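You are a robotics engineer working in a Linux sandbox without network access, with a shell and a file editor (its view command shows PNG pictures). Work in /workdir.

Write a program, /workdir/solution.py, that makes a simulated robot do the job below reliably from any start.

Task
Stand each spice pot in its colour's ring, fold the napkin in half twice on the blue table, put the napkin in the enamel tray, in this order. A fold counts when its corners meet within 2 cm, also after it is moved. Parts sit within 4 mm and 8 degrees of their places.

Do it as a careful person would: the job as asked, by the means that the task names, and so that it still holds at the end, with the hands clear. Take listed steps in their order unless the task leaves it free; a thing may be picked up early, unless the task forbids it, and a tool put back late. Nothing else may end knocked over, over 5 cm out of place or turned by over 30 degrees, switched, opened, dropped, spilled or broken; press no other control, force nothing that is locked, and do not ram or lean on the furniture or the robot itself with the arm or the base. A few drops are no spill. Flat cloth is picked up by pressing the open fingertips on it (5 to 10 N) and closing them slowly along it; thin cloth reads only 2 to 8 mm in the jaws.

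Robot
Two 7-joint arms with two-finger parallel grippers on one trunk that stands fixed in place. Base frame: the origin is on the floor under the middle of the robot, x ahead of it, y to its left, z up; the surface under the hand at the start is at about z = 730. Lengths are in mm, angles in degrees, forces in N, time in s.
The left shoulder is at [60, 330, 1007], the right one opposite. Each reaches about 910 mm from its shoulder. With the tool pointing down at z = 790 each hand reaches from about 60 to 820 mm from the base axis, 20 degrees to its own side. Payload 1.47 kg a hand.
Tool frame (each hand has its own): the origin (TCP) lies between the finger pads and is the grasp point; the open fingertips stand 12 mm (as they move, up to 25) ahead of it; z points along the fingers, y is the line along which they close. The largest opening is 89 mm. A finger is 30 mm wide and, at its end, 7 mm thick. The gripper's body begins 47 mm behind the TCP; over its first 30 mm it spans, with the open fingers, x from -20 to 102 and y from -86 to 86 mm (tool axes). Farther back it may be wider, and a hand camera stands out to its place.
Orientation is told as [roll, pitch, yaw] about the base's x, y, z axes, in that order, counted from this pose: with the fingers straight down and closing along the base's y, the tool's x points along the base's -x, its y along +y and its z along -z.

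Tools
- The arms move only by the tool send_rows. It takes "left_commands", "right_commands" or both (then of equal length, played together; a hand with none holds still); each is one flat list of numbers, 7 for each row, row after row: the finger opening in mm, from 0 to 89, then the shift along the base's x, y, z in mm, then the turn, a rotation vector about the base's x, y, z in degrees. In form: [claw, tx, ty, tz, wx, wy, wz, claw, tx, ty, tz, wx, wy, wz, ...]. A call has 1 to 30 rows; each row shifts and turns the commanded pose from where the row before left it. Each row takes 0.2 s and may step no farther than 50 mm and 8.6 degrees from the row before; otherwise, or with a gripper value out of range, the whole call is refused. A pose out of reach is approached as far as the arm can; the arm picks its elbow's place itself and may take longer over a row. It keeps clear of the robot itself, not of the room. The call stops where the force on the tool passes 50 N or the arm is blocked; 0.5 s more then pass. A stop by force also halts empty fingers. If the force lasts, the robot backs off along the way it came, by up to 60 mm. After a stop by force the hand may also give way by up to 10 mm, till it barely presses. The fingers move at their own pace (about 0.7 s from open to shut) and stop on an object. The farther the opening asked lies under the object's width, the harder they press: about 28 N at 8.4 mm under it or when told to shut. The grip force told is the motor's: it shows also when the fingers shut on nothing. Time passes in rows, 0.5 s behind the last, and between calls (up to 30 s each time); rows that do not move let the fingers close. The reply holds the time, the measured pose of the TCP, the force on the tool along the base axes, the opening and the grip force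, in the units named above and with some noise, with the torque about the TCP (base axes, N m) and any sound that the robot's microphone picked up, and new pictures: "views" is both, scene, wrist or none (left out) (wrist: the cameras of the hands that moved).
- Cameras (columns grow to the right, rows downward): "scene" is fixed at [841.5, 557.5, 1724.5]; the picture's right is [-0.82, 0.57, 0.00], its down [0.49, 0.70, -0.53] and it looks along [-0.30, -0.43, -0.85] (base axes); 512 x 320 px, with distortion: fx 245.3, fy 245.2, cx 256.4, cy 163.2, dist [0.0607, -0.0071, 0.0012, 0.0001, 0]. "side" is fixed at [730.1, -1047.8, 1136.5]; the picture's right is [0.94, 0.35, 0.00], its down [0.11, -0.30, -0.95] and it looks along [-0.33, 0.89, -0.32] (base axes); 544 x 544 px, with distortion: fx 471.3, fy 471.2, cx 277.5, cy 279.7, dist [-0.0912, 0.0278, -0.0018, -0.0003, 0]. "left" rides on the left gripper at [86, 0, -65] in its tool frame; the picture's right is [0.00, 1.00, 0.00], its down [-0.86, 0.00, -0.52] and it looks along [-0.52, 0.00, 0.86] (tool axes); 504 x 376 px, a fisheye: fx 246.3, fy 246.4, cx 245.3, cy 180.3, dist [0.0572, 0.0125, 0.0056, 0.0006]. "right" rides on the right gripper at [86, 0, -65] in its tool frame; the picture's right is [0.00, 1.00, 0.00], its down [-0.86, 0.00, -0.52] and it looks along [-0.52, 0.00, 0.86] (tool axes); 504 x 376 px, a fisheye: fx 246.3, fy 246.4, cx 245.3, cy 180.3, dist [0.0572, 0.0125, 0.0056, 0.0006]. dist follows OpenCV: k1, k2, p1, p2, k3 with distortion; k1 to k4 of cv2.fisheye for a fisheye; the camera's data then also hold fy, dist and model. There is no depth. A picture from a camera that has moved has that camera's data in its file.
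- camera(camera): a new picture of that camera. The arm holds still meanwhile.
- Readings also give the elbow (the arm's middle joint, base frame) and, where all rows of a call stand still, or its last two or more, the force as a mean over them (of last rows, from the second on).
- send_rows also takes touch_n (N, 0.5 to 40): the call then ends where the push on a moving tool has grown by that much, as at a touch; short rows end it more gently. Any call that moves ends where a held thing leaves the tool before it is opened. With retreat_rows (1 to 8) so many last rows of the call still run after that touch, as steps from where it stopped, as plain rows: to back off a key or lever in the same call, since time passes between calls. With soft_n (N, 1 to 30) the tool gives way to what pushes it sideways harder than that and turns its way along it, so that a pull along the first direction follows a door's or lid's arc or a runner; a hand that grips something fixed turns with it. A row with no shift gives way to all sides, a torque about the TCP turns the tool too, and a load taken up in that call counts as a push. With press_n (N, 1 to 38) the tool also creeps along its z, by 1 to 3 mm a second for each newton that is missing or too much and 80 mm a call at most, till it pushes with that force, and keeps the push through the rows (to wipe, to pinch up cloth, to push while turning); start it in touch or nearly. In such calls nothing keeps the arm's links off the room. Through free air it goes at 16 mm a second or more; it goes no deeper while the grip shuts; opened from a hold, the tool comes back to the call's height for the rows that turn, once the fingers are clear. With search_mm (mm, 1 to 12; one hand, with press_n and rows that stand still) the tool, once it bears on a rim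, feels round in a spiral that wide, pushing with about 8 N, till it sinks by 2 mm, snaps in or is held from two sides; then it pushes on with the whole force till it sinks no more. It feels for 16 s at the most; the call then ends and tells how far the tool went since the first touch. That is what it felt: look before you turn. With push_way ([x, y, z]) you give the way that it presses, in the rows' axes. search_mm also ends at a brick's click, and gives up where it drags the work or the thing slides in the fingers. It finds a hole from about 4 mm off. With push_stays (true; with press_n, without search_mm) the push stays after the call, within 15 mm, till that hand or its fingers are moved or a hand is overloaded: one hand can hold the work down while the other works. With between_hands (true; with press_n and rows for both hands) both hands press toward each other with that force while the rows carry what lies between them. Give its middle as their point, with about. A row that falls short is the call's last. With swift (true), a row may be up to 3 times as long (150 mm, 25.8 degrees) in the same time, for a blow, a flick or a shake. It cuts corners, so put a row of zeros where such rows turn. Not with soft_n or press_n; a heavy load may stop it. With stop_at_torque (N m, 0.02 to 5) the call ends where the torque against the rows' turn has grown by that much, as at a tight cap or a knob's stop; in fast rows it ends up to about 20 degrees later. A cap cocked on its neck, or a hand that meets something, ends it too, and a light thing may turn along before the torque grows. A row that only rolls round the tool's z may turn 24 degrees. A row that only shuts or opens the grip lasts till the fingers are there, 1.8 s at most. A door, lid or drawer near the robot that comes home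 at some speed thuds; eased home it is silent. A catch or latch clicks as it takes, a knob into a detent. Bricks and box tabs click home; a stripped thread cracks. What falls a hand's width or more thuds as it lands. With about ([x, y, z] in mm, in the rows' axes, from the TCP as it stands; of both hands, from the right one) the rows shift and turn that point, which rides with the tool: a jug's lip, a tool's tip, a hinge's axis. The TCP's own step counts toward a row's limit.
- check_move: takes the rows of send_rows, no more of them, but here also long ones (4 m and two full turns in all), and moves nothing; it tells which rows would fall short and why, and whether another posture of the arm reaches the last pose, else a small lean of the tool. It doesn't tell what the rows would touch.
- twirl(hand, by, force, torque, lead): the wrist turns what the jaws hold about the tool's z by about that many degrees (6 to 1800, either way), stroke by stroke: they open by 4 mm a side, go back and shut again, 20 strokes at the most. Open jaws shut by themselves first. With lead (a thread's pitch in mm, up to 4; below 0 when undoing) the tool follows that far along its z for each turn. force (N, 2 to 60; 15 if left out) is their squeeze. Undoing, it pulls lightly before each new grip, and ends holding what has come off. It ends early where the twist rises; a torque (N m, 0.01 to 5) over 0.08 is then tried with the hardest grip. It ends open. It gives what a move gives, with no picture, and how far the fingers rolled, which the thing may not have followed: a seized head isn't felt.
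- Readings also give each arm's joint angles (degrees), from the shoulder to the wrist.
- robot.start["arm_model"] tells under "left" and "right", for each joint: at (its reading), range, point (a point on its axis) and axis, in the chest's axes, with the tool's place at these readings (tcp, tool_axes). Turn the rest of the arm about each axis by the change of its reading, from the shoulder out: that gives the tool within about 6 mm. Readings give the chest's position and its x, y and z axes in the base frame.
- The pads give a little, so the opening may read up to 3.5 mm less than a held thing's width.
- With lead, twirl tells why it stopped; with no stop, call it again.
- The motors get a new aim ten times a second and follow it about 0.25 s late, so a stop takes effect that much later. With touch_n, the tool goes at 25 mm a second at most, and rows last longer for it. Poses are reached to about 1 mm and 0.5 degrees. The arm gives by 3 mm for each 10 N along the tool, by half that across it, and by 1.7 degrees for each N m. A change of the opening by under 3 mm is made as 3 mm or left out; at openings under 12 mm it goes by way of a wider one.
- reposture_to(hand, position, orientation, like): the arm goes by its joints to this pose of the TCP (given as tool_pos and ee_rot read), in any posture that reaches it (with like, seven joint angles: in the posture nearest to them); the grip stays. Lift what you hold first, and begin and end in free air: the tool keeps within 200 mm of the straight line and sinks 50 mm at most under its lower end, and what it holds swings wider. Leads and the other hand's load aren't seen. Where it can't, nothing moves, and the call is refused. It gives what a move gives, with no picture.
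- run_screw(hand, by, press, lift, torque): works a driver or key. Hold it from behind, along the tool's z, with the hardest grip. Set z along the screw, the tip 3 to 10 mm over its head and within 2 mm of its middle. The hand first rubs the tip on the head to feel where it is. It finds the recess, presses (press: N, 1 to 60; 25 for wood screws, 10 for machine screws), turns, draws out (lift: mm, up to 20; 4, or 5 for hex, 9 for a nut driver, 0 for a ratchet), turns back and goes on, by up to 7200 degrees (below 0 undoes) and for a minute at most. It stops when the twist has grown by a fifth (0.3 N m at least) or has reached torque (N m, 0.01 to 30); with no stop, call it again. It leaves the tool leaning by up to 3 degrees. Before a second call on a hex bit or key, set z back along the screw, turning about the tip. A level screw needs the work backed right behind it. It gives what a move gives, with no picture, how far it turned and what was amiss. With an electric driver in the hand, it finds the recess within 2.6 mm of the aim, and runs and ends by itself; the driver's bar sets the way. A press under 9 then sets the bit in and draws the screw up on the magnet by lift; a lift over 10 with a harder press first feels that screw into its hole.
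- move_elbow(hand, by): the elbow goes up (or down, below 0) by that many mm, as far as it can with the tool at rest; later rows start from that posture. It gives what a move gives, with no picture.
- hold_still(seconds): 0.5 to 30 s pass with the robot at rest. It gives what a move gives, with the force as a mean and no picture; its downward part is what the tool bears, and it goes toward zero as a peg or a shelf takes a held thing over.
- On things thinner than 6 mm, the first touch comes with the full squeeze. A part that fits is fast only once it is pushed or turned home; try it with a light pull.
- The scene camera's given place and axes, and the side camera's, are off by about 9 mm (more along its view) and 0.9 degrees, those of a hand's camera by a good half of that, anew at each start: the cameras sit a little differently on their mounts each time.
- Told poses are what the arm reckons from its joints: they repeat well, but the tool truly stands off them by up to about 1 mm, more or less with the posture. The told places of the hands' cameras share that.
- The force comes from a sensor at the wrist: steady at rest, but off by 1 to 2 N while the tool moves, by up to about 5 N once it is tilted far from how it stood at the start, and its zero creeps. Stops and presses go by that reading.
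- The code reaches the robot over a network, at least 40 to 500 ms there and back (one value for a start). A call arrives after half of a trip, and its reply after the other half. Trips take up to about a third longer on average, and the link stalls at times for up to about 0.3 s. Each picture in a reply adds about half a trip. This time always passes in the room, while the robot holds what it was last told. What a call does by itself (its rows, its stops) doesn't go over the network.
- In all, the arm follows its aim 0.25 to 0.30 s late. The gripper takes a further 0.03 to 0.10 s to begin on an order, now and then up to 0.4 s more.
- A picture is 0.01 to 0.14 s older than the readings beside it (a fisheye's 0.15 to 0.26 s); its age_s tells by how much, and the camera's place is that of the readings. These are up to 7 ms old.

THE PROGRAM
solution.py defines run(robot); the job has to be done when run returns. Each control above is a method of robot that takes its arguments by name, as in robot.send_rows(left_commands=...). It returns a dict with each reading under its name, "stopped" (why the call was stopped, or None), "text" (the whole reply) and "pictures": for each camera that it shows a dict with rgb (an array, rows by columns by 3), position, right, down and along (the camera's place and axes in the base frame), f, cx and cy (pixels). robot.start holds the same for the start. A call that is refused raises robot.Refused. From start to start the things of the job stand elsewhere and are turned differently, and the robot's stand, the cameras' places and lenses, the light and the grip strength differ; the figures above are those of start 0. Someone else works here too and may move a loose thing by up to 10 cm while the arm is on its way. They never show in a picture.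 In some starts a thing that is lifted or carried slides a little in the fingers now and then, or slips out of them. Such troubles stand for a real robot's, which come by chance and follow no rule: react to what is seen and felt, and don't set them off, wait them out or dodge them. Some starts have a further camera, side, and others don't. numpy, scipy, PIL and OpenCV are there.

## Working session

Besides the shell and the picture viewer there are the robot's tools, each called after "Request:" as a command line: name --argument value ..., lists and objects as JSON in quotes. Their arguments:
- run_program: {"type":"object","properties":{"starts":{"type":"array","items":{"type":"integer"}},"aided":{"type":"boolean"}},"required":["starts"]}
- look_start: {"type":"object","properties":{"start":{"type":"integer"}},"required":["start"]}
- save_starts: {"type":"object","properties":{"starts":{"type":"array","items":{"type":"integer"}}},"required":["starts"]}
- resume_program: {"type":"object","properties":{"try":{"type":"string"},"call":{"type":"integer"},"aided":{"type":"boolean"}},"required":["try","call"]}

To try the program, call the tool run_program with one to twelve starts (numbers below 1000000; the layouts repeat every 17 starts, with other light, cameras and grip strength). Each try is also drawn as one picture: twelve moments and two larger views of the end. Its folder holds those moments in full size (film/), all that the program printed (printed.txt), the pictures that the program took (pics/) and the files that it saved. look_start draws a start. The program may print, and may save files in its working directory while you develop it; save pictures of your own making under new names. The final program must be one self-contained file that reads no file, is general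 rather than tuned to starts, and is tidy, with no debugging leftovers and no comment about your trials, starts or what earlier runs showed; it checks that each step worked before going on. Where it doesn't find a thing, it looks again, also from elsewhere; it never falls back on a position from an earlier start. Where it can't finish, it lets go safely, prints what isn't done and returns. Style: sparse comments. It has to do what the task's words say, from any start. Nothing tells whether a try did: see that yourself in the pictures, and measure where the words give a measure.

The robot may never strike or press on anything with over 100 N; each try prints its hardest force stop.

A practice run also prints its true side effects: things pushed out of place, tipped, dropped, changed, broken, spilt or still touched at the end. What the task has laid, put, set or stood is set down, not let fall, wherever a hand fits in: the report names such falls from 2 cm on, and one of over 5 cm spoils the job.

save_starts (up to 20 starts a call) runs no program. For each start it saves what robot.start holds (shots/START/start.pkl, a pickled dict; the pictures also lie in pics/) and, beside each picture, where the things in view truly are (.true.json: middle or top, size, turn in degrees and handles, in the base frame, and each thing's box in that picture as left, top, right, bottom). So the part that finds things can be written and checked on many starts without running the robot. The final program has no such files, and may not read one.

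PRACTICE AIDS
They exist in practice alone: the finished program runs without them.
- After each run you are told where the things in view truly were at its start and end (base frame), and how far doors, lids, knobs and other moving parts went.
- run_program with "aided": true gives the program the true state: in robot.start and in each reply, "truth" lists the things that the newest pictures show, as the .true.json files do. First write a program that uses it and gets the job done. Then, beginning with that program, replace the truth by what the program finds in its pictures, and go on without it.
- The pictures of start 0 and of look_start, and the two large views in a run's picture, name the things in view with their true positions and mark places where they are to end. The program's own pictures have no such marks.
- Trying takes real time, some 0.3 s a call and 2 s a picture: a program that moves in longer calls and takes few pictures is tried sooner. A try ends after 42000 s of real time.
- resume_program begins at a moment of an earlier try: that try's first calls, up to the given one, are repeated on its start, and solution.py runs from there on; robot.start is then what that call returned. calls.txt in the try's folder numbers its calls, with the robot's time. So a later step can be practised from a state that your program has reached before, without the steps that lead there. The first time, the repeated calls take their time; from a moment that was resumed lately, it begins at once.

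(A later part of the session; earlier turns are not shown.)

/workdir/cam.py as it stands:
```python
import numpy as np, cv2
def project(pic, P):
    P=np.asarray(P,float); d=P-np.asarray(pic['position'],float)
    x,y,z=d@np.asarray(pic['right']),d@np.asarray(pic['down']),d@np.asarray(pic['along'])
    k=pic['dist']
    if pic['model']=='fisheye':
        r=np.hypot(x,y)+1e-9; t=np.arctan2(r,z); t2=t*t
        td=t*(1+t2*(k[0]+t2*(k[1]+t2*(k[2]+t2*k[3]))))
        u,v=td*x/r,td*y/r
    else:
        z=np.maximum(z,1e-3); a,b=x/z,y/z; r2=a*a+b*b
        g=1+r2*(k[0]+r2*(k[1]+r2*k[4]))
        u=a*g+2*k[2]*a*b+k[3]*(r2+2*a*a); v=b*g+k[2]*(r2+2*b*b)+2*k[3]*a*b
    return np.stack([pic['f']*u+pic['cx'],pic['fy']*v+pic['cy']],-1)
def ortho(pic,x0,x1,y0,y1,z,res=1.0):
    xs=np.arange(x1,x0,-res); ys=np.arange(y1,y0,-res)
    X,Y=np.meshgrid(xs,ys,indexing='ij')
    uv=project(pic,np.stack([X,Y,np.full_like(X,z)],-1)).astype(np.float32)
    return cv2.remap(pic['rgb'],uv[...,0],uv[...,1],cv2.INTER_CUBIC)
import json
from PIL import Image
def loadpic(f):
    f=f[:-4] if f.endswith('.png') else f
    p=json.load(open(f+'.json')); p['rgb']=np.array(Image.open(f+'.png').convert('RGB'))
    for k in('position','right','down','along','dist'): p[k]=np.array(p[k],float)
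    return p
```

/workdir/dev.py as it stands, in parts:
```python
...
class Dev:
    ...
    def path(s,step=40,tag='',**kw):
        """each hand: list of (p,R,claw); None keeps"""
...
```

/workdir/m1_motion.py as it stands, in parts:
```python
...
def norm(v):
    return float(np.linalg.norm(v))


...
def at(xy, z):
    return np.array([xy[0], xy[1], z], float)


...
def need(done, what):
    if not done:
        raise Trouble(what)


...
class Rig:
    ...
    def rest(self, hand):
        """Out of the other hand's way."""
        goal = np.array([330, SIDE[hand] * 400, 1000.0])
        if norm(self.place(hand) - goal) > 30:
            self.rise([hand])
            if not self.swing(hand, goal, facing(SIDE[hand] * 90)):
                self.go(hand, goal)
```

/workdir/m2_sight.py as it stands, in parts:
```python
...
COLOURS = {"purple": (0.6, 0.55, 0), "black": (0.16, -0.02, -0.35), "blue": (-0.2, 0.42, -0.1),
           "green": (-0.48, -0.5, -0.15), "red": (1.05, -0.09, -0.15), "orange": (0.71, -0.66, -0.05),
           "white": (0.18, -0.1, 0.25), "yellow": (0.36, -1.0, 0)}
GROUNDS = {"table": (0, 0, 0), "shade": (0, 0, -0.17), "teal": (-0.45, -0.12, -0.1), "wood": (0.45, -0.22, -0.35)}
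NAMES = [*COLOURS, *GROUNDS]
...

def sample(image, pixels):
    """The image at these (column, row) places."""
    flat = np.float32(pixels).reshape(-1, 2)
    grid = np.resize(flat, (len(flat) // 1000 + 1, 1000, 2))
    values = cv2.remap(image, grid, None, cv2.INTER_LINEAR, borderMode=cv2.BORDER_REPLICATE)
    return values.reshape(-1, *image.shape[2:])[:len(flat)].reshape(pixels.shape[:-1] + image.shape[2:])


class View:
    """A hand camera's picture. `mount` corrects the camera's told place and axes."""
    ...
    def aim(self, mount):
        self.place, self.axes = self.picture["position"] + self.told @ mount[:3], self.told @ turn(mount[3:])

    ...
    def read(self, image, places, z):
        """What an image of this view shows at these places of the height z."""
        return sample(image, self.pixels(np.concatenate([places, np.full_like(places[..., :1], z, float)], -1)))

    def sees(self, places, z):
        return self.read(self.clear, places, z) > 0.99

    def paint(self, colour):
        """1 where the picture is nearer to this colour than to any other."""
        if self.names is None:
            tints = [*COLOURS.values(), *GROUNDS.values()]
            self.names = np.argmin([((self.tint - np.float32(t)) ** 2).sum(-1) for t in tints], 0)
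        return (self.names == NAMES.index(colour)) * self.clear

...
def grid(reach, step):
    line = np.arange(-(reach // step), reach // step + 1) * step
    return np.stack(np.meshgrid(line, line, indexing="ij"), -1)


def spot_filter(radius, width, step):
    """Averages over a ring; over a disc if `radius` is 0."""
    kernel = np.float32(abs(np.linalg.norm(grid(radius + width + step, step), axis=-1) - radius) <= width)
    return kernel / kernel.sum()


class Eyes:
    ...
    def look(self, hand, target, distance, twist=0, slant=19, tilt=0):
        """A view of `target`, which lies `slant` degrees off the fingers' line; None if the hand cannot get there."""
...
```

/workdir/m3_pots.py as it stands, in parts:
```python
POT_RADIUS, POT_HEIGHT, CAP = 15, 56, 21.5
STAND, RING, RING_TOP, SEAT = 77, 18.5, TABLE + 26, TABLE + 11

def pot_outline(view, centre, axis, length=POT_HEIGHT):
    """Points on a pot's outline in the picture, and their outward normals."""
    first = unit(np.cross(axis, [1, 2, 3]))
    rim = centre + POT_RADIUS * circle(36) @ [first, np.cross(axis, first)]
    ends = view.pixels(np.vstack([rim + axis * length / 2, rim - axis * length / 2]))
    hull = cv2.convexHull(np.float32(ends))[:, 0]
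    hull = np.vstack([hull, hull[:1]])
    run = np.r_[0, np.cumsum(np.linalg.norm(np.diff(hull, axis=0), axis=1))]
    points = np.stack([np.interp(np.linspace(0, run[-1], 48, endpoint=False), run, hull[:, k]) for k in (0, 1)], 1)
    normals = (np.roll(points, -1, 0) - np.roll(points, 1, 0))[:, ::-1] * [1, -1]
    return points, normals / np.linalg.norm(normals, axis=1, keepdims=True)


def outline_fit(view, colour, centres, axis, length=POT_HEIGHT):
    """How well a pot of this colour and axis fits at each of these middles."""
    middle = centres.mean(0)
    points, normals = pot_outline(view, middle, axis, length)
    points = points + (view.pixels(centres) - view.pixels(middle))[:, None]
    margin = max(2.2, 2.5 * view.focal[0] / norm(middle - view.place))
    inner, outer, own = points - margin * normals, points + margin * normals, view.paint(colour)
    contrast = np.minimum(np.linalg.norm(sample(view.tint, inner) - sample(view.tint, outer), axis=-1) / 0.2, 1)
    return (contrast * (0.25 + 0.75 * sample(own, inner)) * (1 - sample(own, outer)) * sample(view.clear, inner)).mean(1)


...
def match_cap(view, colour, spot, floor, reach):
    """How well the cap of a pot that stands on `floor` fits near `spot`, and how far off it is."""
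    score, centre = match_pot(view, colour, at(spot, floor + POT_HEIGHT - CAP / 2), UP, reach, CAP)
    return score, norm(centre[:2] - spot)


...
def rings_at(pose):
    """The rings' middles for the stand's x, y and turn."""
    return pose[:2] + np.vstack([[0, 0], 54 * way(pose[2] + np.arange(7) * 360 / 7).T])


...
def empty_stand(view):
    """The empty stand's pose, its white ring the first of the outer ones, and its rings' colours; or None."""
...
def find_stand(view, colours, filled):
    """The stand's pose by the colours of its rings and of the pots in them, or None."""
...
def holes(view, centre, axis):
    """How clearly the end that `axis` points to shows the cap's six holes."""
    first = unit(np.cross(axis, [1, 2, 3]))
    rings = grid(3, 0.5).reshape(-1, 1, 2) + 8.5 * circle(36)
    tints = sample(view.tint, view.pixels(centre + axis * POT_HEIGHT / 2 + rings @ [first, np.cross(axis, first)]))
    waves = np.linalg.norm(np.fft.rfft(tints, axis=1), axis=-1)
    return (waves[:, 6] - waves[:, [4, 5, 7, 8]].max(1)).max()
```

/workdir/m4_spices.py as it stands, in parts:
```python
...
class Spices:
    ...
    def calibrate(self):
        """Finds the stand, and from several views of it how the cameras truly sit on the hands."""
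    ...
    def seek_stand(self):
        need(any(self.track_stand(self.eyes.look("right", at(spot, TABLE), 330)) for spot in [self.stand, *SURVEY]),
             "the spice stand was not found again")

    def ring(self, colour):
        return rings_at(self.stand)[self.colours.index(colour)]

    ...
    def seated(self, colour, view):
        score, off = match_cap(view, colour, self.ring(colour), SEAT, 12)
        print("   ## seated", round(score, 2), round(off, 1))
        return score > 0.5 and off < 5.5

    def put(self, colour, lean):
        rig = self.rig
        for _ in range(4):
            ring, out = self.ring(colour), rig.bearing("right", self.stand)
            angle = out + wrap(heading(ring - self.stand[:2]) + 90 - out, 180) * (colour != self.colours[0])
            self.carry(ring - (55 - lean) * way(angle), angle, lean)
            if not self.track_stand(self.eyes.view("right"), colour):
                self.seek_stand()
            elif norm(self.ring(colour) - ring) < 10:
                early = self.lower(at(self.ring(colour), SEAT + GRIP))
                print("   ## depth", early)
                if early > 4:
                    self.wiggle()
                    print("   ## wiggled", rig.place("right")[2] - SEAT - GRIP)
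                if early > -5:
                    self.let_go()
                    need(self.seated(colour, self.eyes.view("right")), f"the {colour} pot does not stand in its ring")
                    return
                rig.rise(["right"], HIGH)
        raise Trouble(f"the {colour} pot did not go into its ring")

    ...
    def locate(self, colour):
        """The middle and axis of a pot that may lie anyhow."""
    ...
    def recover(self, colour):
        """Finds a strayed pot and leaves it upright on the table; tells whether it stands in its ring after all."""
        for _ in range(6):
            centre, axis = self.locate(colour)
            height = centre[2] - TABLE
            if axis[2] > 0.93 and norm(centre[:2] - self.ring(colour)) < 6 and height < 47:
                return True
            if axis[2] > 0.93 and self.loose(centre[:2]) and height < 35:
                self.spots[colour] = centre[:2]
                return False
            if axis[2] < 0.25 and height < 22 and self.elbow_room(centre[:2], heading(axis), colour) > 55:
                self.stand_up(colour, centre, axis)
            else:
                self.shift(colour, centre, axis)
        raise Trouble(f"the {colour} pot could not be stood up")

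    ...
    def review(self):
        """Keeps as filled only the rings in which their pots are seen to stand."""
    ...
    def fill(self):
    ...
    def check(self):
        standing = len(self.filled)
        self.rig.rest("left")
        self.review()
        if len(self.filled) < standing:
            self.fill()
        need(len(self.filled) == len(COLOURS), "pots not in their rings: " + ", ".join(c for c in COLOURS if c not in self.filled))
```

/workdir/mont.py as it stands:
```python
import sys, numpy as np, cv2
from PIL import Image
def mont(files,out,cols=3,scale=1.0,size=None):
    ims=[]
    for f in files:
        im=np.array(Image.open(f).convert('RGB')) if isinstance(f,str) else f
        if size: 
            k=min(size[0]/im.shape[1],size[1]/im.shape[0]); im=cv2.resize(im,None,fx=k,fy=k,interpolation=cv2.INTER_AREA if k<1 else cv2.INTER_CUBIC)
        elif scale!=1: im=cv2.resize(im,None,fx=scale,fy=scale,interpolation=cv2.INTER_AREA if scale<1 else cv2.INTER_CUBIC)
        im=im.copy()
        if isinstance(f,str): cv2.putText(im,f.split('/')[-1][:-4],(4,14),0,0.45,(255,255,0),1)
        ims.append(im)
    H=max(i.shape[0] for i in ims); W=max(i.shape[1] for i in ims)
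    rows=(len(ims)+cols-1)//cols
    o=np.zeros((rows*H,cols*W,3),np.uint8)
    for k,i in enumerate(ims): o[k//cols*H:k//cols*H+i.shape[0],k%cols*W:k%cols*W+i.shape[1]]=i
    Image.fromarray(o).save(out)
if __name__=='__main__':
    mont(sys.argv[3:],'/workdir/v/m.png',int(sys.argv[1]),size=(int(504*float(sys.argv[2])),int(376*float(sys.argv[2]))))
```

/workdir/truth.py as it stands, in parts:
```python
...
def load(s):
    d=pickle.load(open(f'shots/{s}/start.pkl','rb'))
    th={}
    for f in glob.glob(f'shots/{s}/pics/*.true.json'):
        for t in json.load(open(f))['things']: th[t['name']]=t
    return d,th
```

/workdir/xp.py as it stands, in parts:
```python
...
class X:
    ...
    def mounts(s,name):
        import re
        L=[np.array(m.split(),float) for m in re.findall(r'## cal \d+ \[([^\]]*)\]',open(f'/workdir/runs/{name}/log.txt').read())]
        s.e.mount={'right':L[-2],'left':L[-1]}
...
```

View /workdir/runs/115_start2004/film.png

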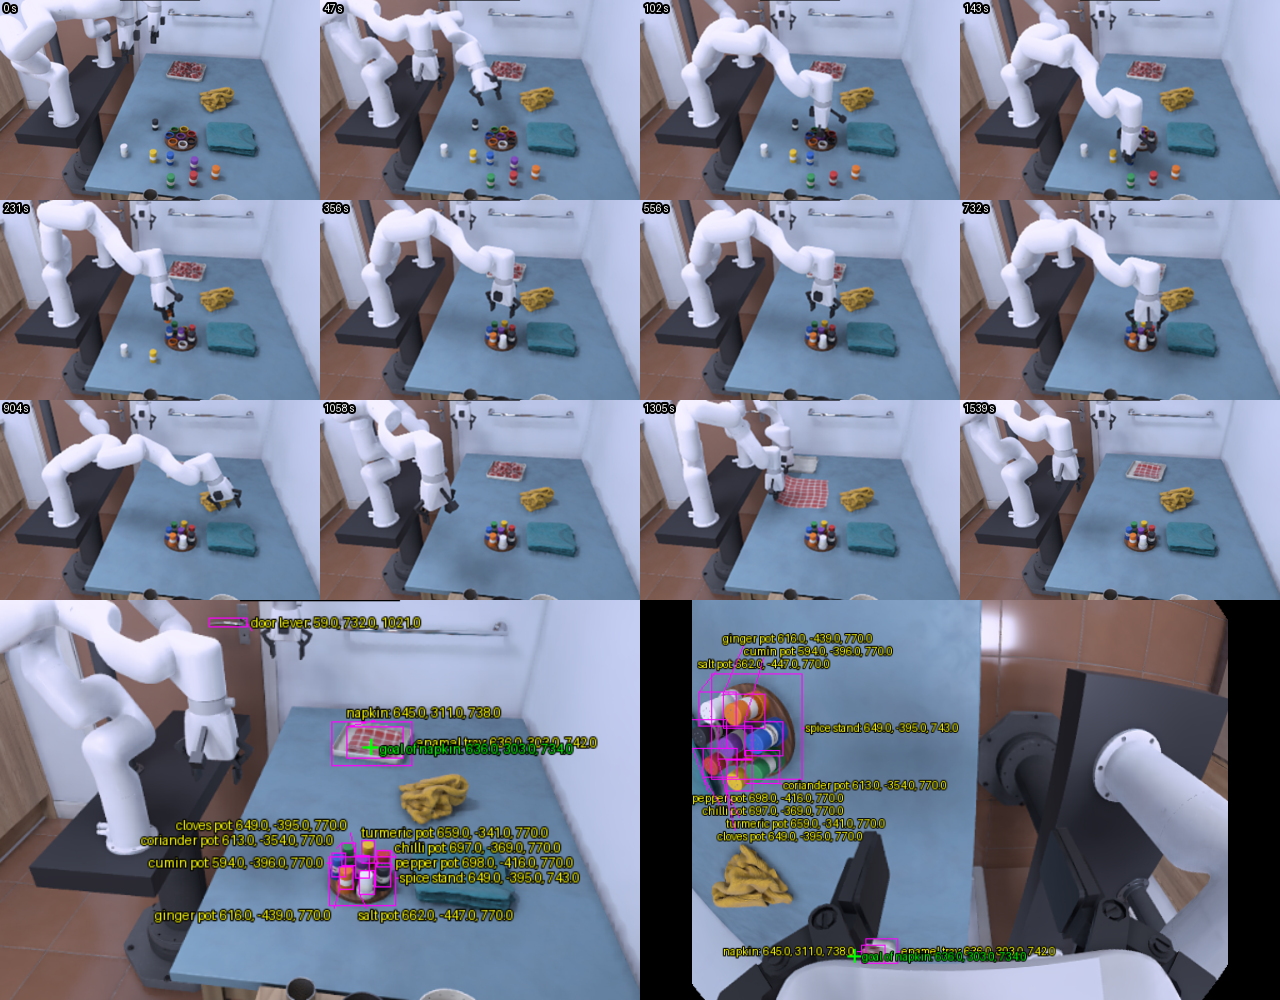

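```bash
cd /workdir && cat > un.py <<'E'
from spy import *
import os,pickle,io,contextlib
from cam import loadpic,ortho
from mont import mont
def quiet(f,*a,**k):
    with contextlib.redirect_stdout(io.StringIO()): return f(*a,**k)
class Run:
    def __init__(s,name):
        s.d='runs/'+name; s.name=name
        s.pics={int(os.path.basename(f)[:-4].split('_')[0]):f for f in sorted(glob.glob(s.d+'/pics/*t.png')) if '/000_' not in f}
        s.ns=sorted(s.pics); f=s.d+'/mounts.pkl'
        if not os.path.exists(f):
            M={}; R=[]; L=[]
            for n in s.ns[:16]:
                h=s.hand(n)
                if h=='right' and L: break
                v=View(loadpic(s.pics[n]),np.zeros(6),88); e=empty_stand(v)
                if e: (R if h=='right' else L).append((v,e[0])); col=e[1] if len(R)==1 and not L else col
            M['right'],st,_=calibrate(*zip(*R[1:])); M['left'],_,_=calibrate(*zip(*L),fixed=st); M['stand']=st; M['colours']=col
            pickle.dump(M,open(f,'wb'))
        s.M=pickle.load(open(f,'rb'))
    def hand(s,n): return 'left' if 'left' in os.path.basename(s.pics[n]) else 'right'
    def pic(s,n): return loadpic(s.pics[n])
    def view(s,n,gap=88): return View(s.pic(n),s.M[s.hand(n)],gap)
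E
cat > up.py <<'E'
# up.py cols scale run:n,n
import sys,glob
from mont import mont
fs=[]
for a in sys.argv[3:]:
    r,ns=a.split(':'); fs+=[glob.glob(f'runs/{r}/pics/{int(n):03d}_*t.png')[0] for n in ns.split(',')]
k=float(sys.argv[2]); mont(fs,'v/m.png',int(sys.argv[1]),size=(int(504*k),int(376*k)))
E
cat > t27.py <<'E'
from un import *
for name,ns in (('115_start2004',[207,209,211,213,216]),('115_start2008',[496,498,500,502,504])):
    r=Run(name); C=r.M['colours']; print(name,r.M)
    for n in ns:
        v=r.view(n); p=find_stand(v,C,set(C)); print(n,v.place,p)
        if p is not None: print('   ',[(c,np.round(match_cap(v,c,x,SEAT,12),2).tolist()) for c,x in zip(C,rings_at(p))])
E
python3 t27.py; python3 up.py 3 0.9 115_start2004:207,209,211 115_start2008:498,500,502
```

```text
115_start2004 {'right': array([-6.6,  2.8, -7.5, -0.5,  0.2,  0.8]), 'left': array([ 3.3,  3.1,  5. , -0.3, -0.7,  0.5]), 'stand': array([ 649.1, -389.9,  283.1]), 'colours': ['purple', 'white', 'black', 'red', 'yellow', 'green', 'blue', 'orange']}
207 [ 748.4 -349.4  963.3] [ 652.4 -387.4  285. ]
    [('purple', [1.0, 6.45]), ('white', [0.62, 7.64]), ('black', [0.47, 7.66]), ('red', [0.97, 4.8]), ('yellow', [0.99, 4.07]), ('green', [0.97, 4.35]), ('blue', [0.7, 6.39]), ('orange', [0.71, 6.8])]
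209 [ 759.3 -393.6 1050.5] [ 653.3 -389.6  285. ]
    [('purple', [1.0, 6.21]), ('white', [0.67, 7.2]), ('black', [0.4, 7.37]), ('red', [0.96, 3.66]), ('yellow', [0.95, 4.38]), ('green', [0.95, 4.34]), ('blue', [0.85, 5.21]), ('orange', [0.75, 5.81])]
211 [ 731.4 -391.   981.6] [ 649.4 -391.   282. ]
    [('purple', [1.0, 2.23]), ('white', [0.7, 0.7]), ('black', [0.42, 9.78]), ('red', [0.91, 4.27]), ('yellow', [0.98, 3.58]), ('green', [0.99, 3.42]), ('blue', [0.94, 2.68]), ('orange', [0.93, 1.21])]
213 [ 679.5 -463.1  981.3] [ 649.5 -391.1  282. ]
    [('purple', [1.0, 2.02]), ('white', [0.87, 1.89]), ('black', [0.61, 3.84]), ('red', [0.99, 4.76]), ('yellow', [0.98, 4.27]), ('green', [0.97, 3.47]), ('blue', [1.0, 2.15]), ('orange', [0.92, 0.43])]
216 [ 681.7 -317.5  981.8] [ 649.7 -389.5  282. ]
    [('purple', [1.0, 3.19]), ('white', [0.65, 2.83]), ('black', [0.51, 0.95]), ('red', [0.92, 0.46]), ('yellow', [0.87, 3.52]), ('green', [0.99, 4.29]), ('blue', [0.94, 4.27]), ('orange', [0.8, 3.58])]
115_start2008 {'right': array([ 1.9,  4.5, 18.4,  0.4,  0.3,  0. ]), 'left': array([ 2.4, -1.4, -1.6, -0.4, -1.3,  0.1]), 'stand': array([ 514. , -298.8,  175.2]), 'colours': ['purple', 'white', 'black', 'red', 'yellow', 'green', 'blue', 'orange']}
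496 [ 610.4 -293.5 1029.3] [ 516.4 -297.5  177. ]
    [('purple', [1.0, 4.9]), ('white', [0.63, 4.68]), ('black', [0.58, 11.13]), ('red', [0.97, 4.94]), ('yellow', [1.0, 5.69]), ('green', [0.88, 5.46]), ('blue', [0.95, 3.43]), ('orange', [0.82, 2.52])]
498 [ 578.7 -296.   961. ] [ 514.7 -298.   177. ]
    [('purple', [1.0, 2.84]), ('white', [0.63, 3.94]), ('black', [0.59, 12.29]), ('red', [0.98, 3.31]), ('yellow', [0.94, 5.07]), ('green', [0.84, 3.67]), ('blue', [0.95, 2.24]), ('orange', [0.78, 1.58])]
500 [ 539.6 -355.7  960.8] [ 513.6 -297.7  174. ]
    [('purple', [0.96, 1.51]), ('white', [0.71, 3.94]), ('black', [0.5, 8.87]), ('red', [0.75, 0.99]), ('yellow', [0.84, 2.35]), ('green', [0.93, 3.14]), ('blue', [0.95, 2.74]), ('orange', [0.83, 0.93])]
502 [ 535.4 -238.8  961. ] [ 513.4 -298.8  177. ]
    [('purple', [1.0, 1.8]), ('white', [0.65, 1.46]), ('black', [0.51, 3.86]), ('red', [0.95, 1.28]), ('yellow', [0.98, 2.75]), ('green', [0.93, 2.6]), ('blue', [0.87, 2.68]), ('orange', [0.91, 1.68])]
504 [ 533.  -230.4 1058. ] [ 515.  -298.4  177. ]
    [('purple', [0.92, 2.65]), ('white', [0.64, 3.07]), ('black', [0.45, 5.59]), ('red', [0.93, 2.77]), ('yellow', [0.95, 3.93]), ('green', [0.86, 4.02]), ('blue', [0.72, 0.15]), ('orange', [1.0, 0.01])]
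```

View /workdir/v/m.png

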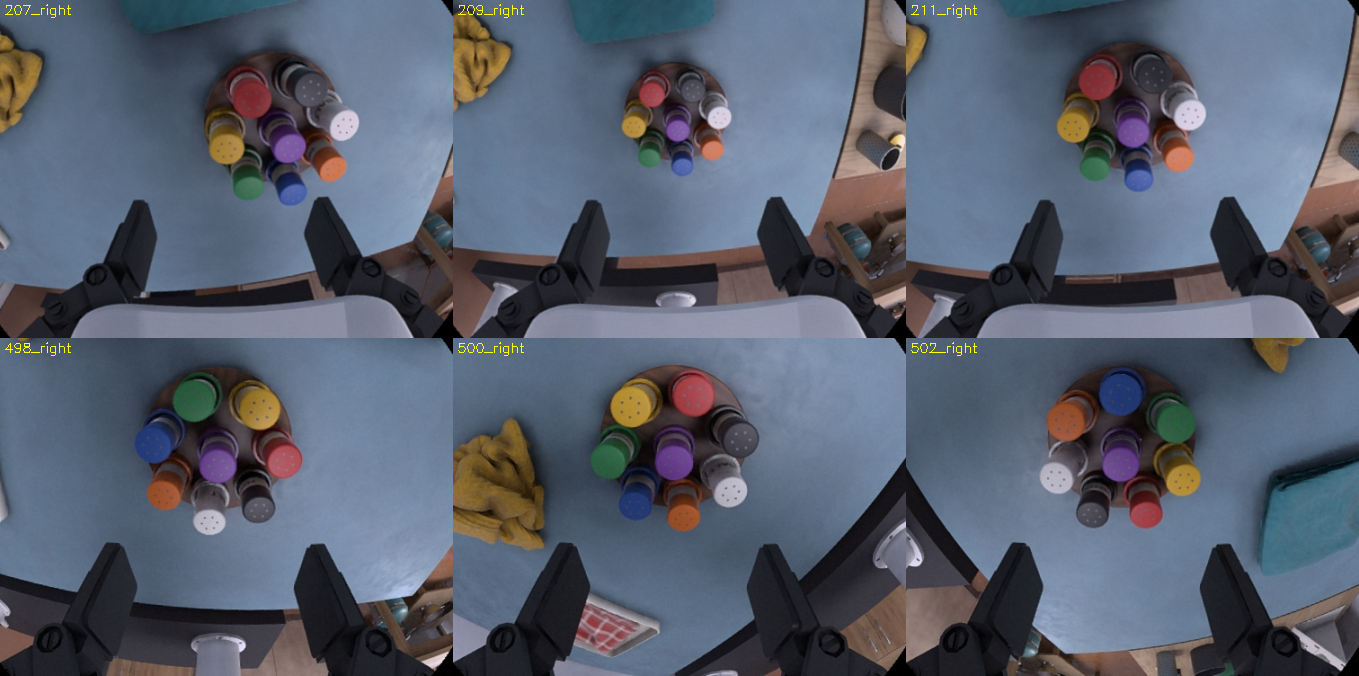

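```bash
cd /workdir && cat > t28.py <<'E'
from un import *
disc=grid(10,2).reshape(-1,2); disc=disc[np.linalg.norm(disc,axis=1)<10.5]
for k in range(2000,2012):
    r=Run(f'115_start{k}'); C=r.M['colours']; n=[n for n in r.ns if r.hand(n)=='right'][-1]
    if k in(2004,2008): n={2004:211,2008:498}[k]
    v=r.view(n); p=find_stand(v,C,set(C)); 
    e=r.view(r.ns[2]); st=r.M['stand']
    f=lambda v,p,c,z:np.median(v.read(v.tint,rings_at(p)[C.index(c)]+disc,z),0)
    g=lambda c:v.read(v.paint(c),rings_at(p)[C.index(c)]+disc,SEAT+POT_HEIGHT).mean()
    np.set_printoptions(precision=2)
    print(k,n,'black',f(v,p,'black',SEAT+POT_HEIGHT),'white',f(v,p,'white',SEAT+POT_HEIGHT),'empty',f(e,st,'black',SEAT),f(e,st,'white',SEAT),np.array([g(c) for c in C]))
E
python3 t28.py
```

```text
2000 524 black [ 0.16 -0.02 -0.48] white [ 0.17 -0.1   0.16] empty [ 0.43 -0.21 -0.47] [ 0.39 -0.17 -0.38] [1.   0.96 1.   1.   1.   1.   1.   1.  ]
2001 557 black [ 0.18 -0.03 -0.43] white [ 0.18 -0.1   0.18] empty [ 0.39 -0.17 -0.44] [ 0.44 -0.24 -0.46] [1.   1.   1.   1.   0.95 0.97 0.98 1.  ]
2002 399 black [ 0.17 -0.04 -0.3 ] white [ 0.19 -0.08  0.26] empty [ 0.41 -0.21 -0.45] [ 0.37 -0.18 -0.27] [1.   1.   0.98 1.   1.   1.   1.   1.  ]
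2003 397 black [ 0.17 -0.03 -0.25] white [ 0.18 -0.1   0.16] empty [ 0.29 -0.1  -0.22] [ 0.4  -0.19 -0.39] [1.   1.   0.97 0.99 0.81 1.   1.   1.  ]
2004 211 black [ 0.17 -0.03 -0.4 ] white [ 0.2  -0.09  0.26] empty [ 0.37 -0.16 -0.37] [ 0.29 -0.11 -0.18] [1.   1.   1.   1.   1.   1.   0.97 1.  ]
2005 397 black [ 0.18 -0.02 -0.53] white [ 0.19 -0.09  0.09] empty [ 0.44 -0.21 -0.57] [ 0.43 -0.22 -0.43] [1.   0.93 1.   1.   1.   1.   0.78 1.  ]
2006 852 black [ 0.16  0.01 -0.28] white [ 0.16 -0.05  0.21] empty [ 0.35 -0.13 -0.45] [ 0.35 -0.13 -0.3 ] [1.   1.   0.95 1.   1.   1.   1.   1.  ]
2007 412 black [ 0.18 -0.04 -0.23] white [ 0.18 -0.11  0.17] empty [ 0.32 -0.13 -0.24] [ 0.36 -0.16 -0.33] [1.   1.   0.96 0.95 1.   1.   1.   1.  ]
2008 498 black [ 0.18 -0.05 -0.12] white [ 0.18 -0.1   0.23] empty [ 0.3  -0.13 -0.08] [ 0.36 -0.17 -0.19] [0.98 1.   0.13 0.95 0.95 0.99 1.   1.  ]
2009 521 black [ 0.16 -0.02 -0.44] white [ 0.18 -0.1   0.16] empty [ 0.41 -0.17 -0.64] [ 0.41 -0.21 -0.49] [1. 1. 1. 1. 1. 1. 1. 1.]
2010 589 black [ 0.15  0.03 -0.28] white [ 0.19 -0.08  0.24] empty [ 0.31 -0.17 -0.39] [ 0.13 -0.02 -0.5 ] [1.   1.   0.94 1.   1.   1.   1.   1.  ]
2011 404 black [ 0.17 -0.03 -0.36] white [ 0.18 -0.08  0.21] empty [ 0.36 -0.16 -0.41] [ 0.29 -0.1  -0.24] [1. 1. 1. 1. 1. 1. 1. 1.]
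```

```bash
cd /workdir && python3 up.py 4 0.66 115_start2010:157,160,163,168,175,178,181,188,191,195,202,206,209,221,225,229,234,237,240,245
```

```text
(no output)
```

View /workdir/v/m.png

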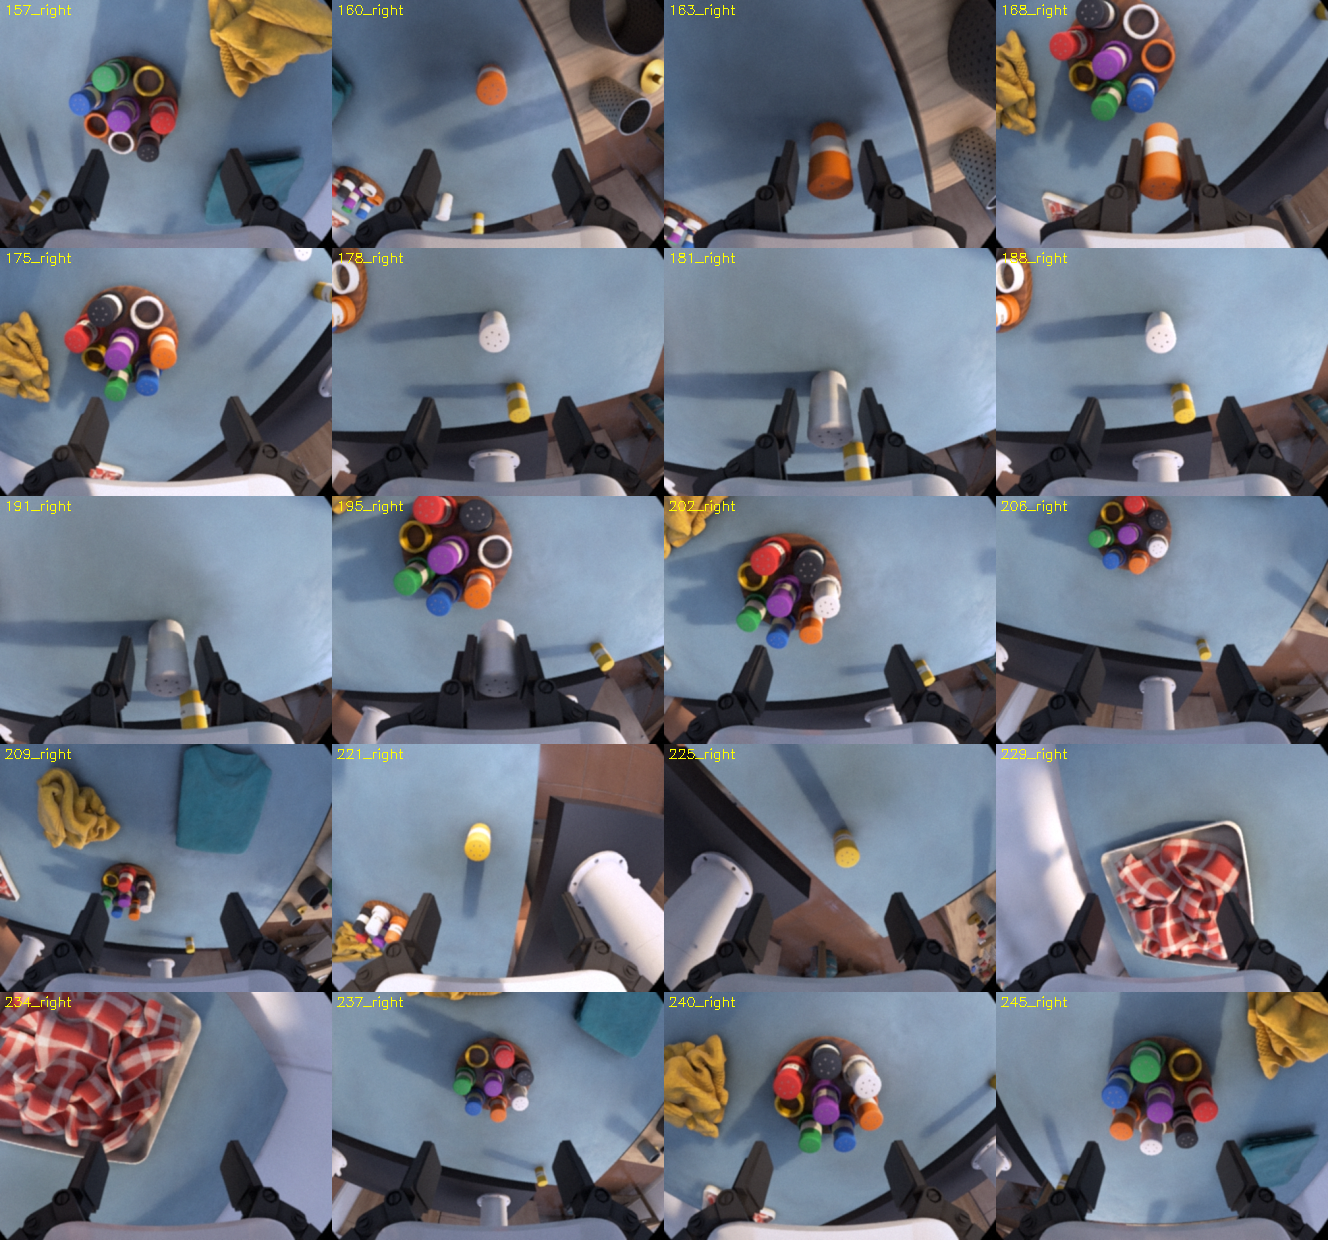

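```bash
cd /workdir && cat > t29.py <<'E'
from un import *
def cover(view, colour, spot):
    tints = view.read(view.tint, spot + grid(18, 1), SEAT + POT_HEIGHT)
    others=[t for c,t in {**COLOURS,**GROUNDS}.items() if c!=colour and {c,colour}!={'black','white'}]
    misses = [np.linalg.norm(tints[..., :2] - t[:2], axis=-1) for t in (COLOURS[colour], *others)]
    own=np.float32(np.argmin(misses, 0) == 0)
    return cv2.filter2D(own,-1,spot_filter(0,12,1))[14:-14,14:-14].max()
def cover2(view, colour, spot):
    tints = view.read(view.tint, spot + grid(18, 1), SEAT + POT_HEIGHT)
    misses = [np.linalg.norm((tints - t)*[1,1,0.5], axis=-1) for t in (*COLOURS.values(), *GROUNDS.values())]
    own=np.float32(np.argmin(misses, 0) == NAMES.index(colour))
    return cv2.filter2D(own,-1,spot_filter(0,12,1))[14:-14,14:-14].max()
for k in range(2000,2012):
    r=Run(f'115_start{k}'); C=r.M['colours']; st=r.M['stand']; out={c:[] for c in C}; cnt=0
    for n in r.ns[12:]:
        if r.hand(n)!='right': continue
        p=json.load(open(r.pics[n][:-4]+'.json'))['position']
        if p[2]>1000 or norm(np.array(p[:2])-st[:2])>125: continue
        v=r.view(n)
        if not v.sees(rings_at(st),SEAT+POT_HEIGHT).all(): continue
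        cnt+=1
        if cnt>16: break
        for c,x in zip(C,rings_at(st)): out[c].append(min(int(10*cover2(v,c,x)),9))
    print(k,' '.join(c[:3]+':'+''.join(map(str,out[c])) for c in COLOURS))
E
python3 t29.py
```

```text
2000 pur:4999999999999999 bla:3849999999999999 blu:3020299999999999 gre:4131333999999999 red:4433324439999999 ora:2020402022299998 whi:2332202042222999 yel:4544443341204399
2001 pur:4999999999999999 bla:2029999999999999 blu:2332399999999999 gre:3320303999989999 red:3041102039999999 ora:4544344410399999 whi:2222322110211999 yel:3220203133322039
2002 pur:4999999999999999 bla:3799999999999999 blu:3029999999999999 gre:4234399999999999 red:3421443999999999 ora:3030203399999999 whi:2210103222999999 yel:4544332203339999
2003 pur:3999999999999999 bla:4079999999999999 blu:3330299999999999 gre:2333333999999999 red:3233323299999999 ora:4430425103999999 whi:2141202102129999 yel:3245423443220498
2004 pur:3999999999999999 bla:2739999999999999 blu:2020299999799999 gre:3132413999999999 red:4433304439999999 ora:2120343022199998 whi:2332322033229999 yel:4444303433333399
2005 pur:3999999999999999 bla:3339999999999999 blu:2221299999999999 gre:0320313989999999 red:4441203049999999 ora:3332344432499999 whi:3232222233212999 yel:3430304120202149
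2006 pur:4999999999999999 bla:5229999999999999 blu:4120399999999999 gre:4432334999999999 red:4555324549999999 ora:4020412010499999 whi:2121202020223999 yel:3555444344213399
2007 pur:4999999999999999 bla:5199999999999999 blu:3320399999999999 gre:3332233999999999 red:3334323349999999 ora:4130313020499999 whi:2121202010222999 yel:4345433344422049
2008 pur:9999999999999999 bla:1899999999999999 blu:4999999999999999 gre:3299999999999999 red:3239998999999999 ora:2209999999999999 whi:1002999999999999 yel:2331099999999999
2009 pur:4999999999999999 bla:3249999999999999 blu:3233399999999899 gre:3031413999999999 red:4444303049999999 ora:4443454532499999 whi:2222433322422999 yel:4131305241203249
2010 pur:4999999999999999 bla:5429999999999999 blu:4130399999999999 gre:4443344999999999 red:4554324549999999 ora:2030412031497999 whi:2232202032342999 yel:4555443334304324
2011 pur:4999999999999999 bla:2739999999999999 blu:3020299999999999 gre:4231333999999999 red:4444324439999999 ora:2020403022399989 whi:2321202033221999 yel:4545443441303249
```

```bash
cd /workdir && python3 - <<'E'
import re
def sub(a,b):
    global s
    assert s.count(a)==1,(s.count(a),a)
    s=s.replace(a,b)
def block(name,new,ind='    '):
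    global s
    m=re.search(r'(?m)^'+ind+r'def '+name+r'\(.*?(?=\n+'+ind+r'def |\n+class |\Z)',s,re.S); s=s[:m.start()]+new.rstrip('\n')+s[m.end():]
s=open('m3_pots.py').read()
block('match_cap','''def capped(view, colour, ring):
    """Whether a cap of this colour shows where it would top a pot that stands in this ring."""
    tints = view.read(view.tint, ring + grid(18, 1), SEAT + POT_HEIGHT)
    own = np.float32(nearest_tint(tints, [1, 1, 0.5]) == NAMES.index(colour))
    return cv2.filter2D(own, -1, spot_filter(0, 12, 1))[14:-14, 14:-14].max() > 0.75
''','')
s=s.replace(', length=POT_HEIGHT)',')').replace('axis * length / 2','axis * POT_HEIGHT / 2').replace(', axis, length)',', axis)')
sub('POT_RADIUS, POT_HEIGHT, CAP = 15, 56, 21.5','POT_RADIUS, POT_HEIGHT = 15, 56')
open('m3_pots.py','w').write(s)
s=open('m2_sight.py').read()
sub('''            tints = [*COLOURS.values(), *GROUNDS.values()]
            self.names = np.argmin([((self.tint - np.float32(t)) ** 2).sum(-1) for t in tints], 0)
''','''            self.names = nearest_tint(self.tint)
''')
sub('''def sample(image''','''def nearest_tint(tints, weights=1):
    """For each tint, the index into NAMES of the colour or ground that it is most like."""
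    return np.argmin([(((tints - np.float32(t)) * weights) ** 2).sum(-1) for t in (*COLOURS.values(), *GROUNDS.values())], 0)


def sample(image''')
open('m2_sight.py','w').write(s)
s=open('m4_spices.py').read()
block('seated','''    def missing(self, colours):
        """Those of these pots that no view shows in their rings."""
        for twist in (0, -70, 70):
            if colours and twist < 0:
                self.seek_stand()
            if view := colours and self.eyes.look("right", at(self.stand, RING_TOP), 230, twist):
                colours = {colour for colour in colours if not capped(view, colour, self.ring(colour))}
        return colours
''')
sub('''                    need(self.seated(colour, self.eyes.view("right")), f"the {colour} pot does not stand in its ring")
                    return
''','''                    return need(capped(self.eyes.view("right"), colour, self.ring(colour)), f"the {colour} pot does not show in its ring")
''')
m=re.search(r'    def review\(.*?(?=    def )',s,re.S); s=s[:m.start()]+s[m.end():]
sub('''        standing = len(self.filled)
        self.rig.rest("left")
        self.review()
        if len(self.filled) < standing:
            self.fill()
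''','''        self.rig.rest("left")
        if gone := self.missing(set(self.filled)):
            self.filled -= gone
            self.fill()
''')
sub('''        for _ in range(6):
            centre, axis = self.locate(colour)
''','''        if colour not in self.spots and not self.missing({colour}):
            return True
        for _ in range(6):
            centre, axis = self.locate(colour)
''')
open('m4_spices.py','w').write(s)
E
grep -n "length\|CAP" m3_pots.py m4_spices.py
cat > ed.py <<'E'
import re
class F:
    def __init__(s,f): s.f=f; s.s=open(f).read()
    def __enter__(s): return s
    def __exit__(s,t,*a):
        if t is None: open(s.f,'w').write(s.s)
    def sub(s,a,b):
        assert s.s.count(a)==1,(s.s.count(a),a)
        s.s=s.s.replace(a,b)
    def block(s,name,new):
        ind=re.search(r'(?m)^( *)def '+name+r'\(',s.s)[1]
        m=re.search(r'(?m)^'+ind+r'def '+name+r'\(.*?(?=\n+ {0,'+str(len(ind))+r'}(def|class) |\n*\Z)',s.s,re.S)
        if new: s.s=s.s[:m.start()]+new.rstrip('\n')+s.s[m.end():]
        else: s.s=s.s[:m.start()].rstrip('\n')+s.s[m.end():]
E
python3 up.py 3 0.9 115_start2011:286,301,323,334,337,339,352,354,384
```

```text
(no output)
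```

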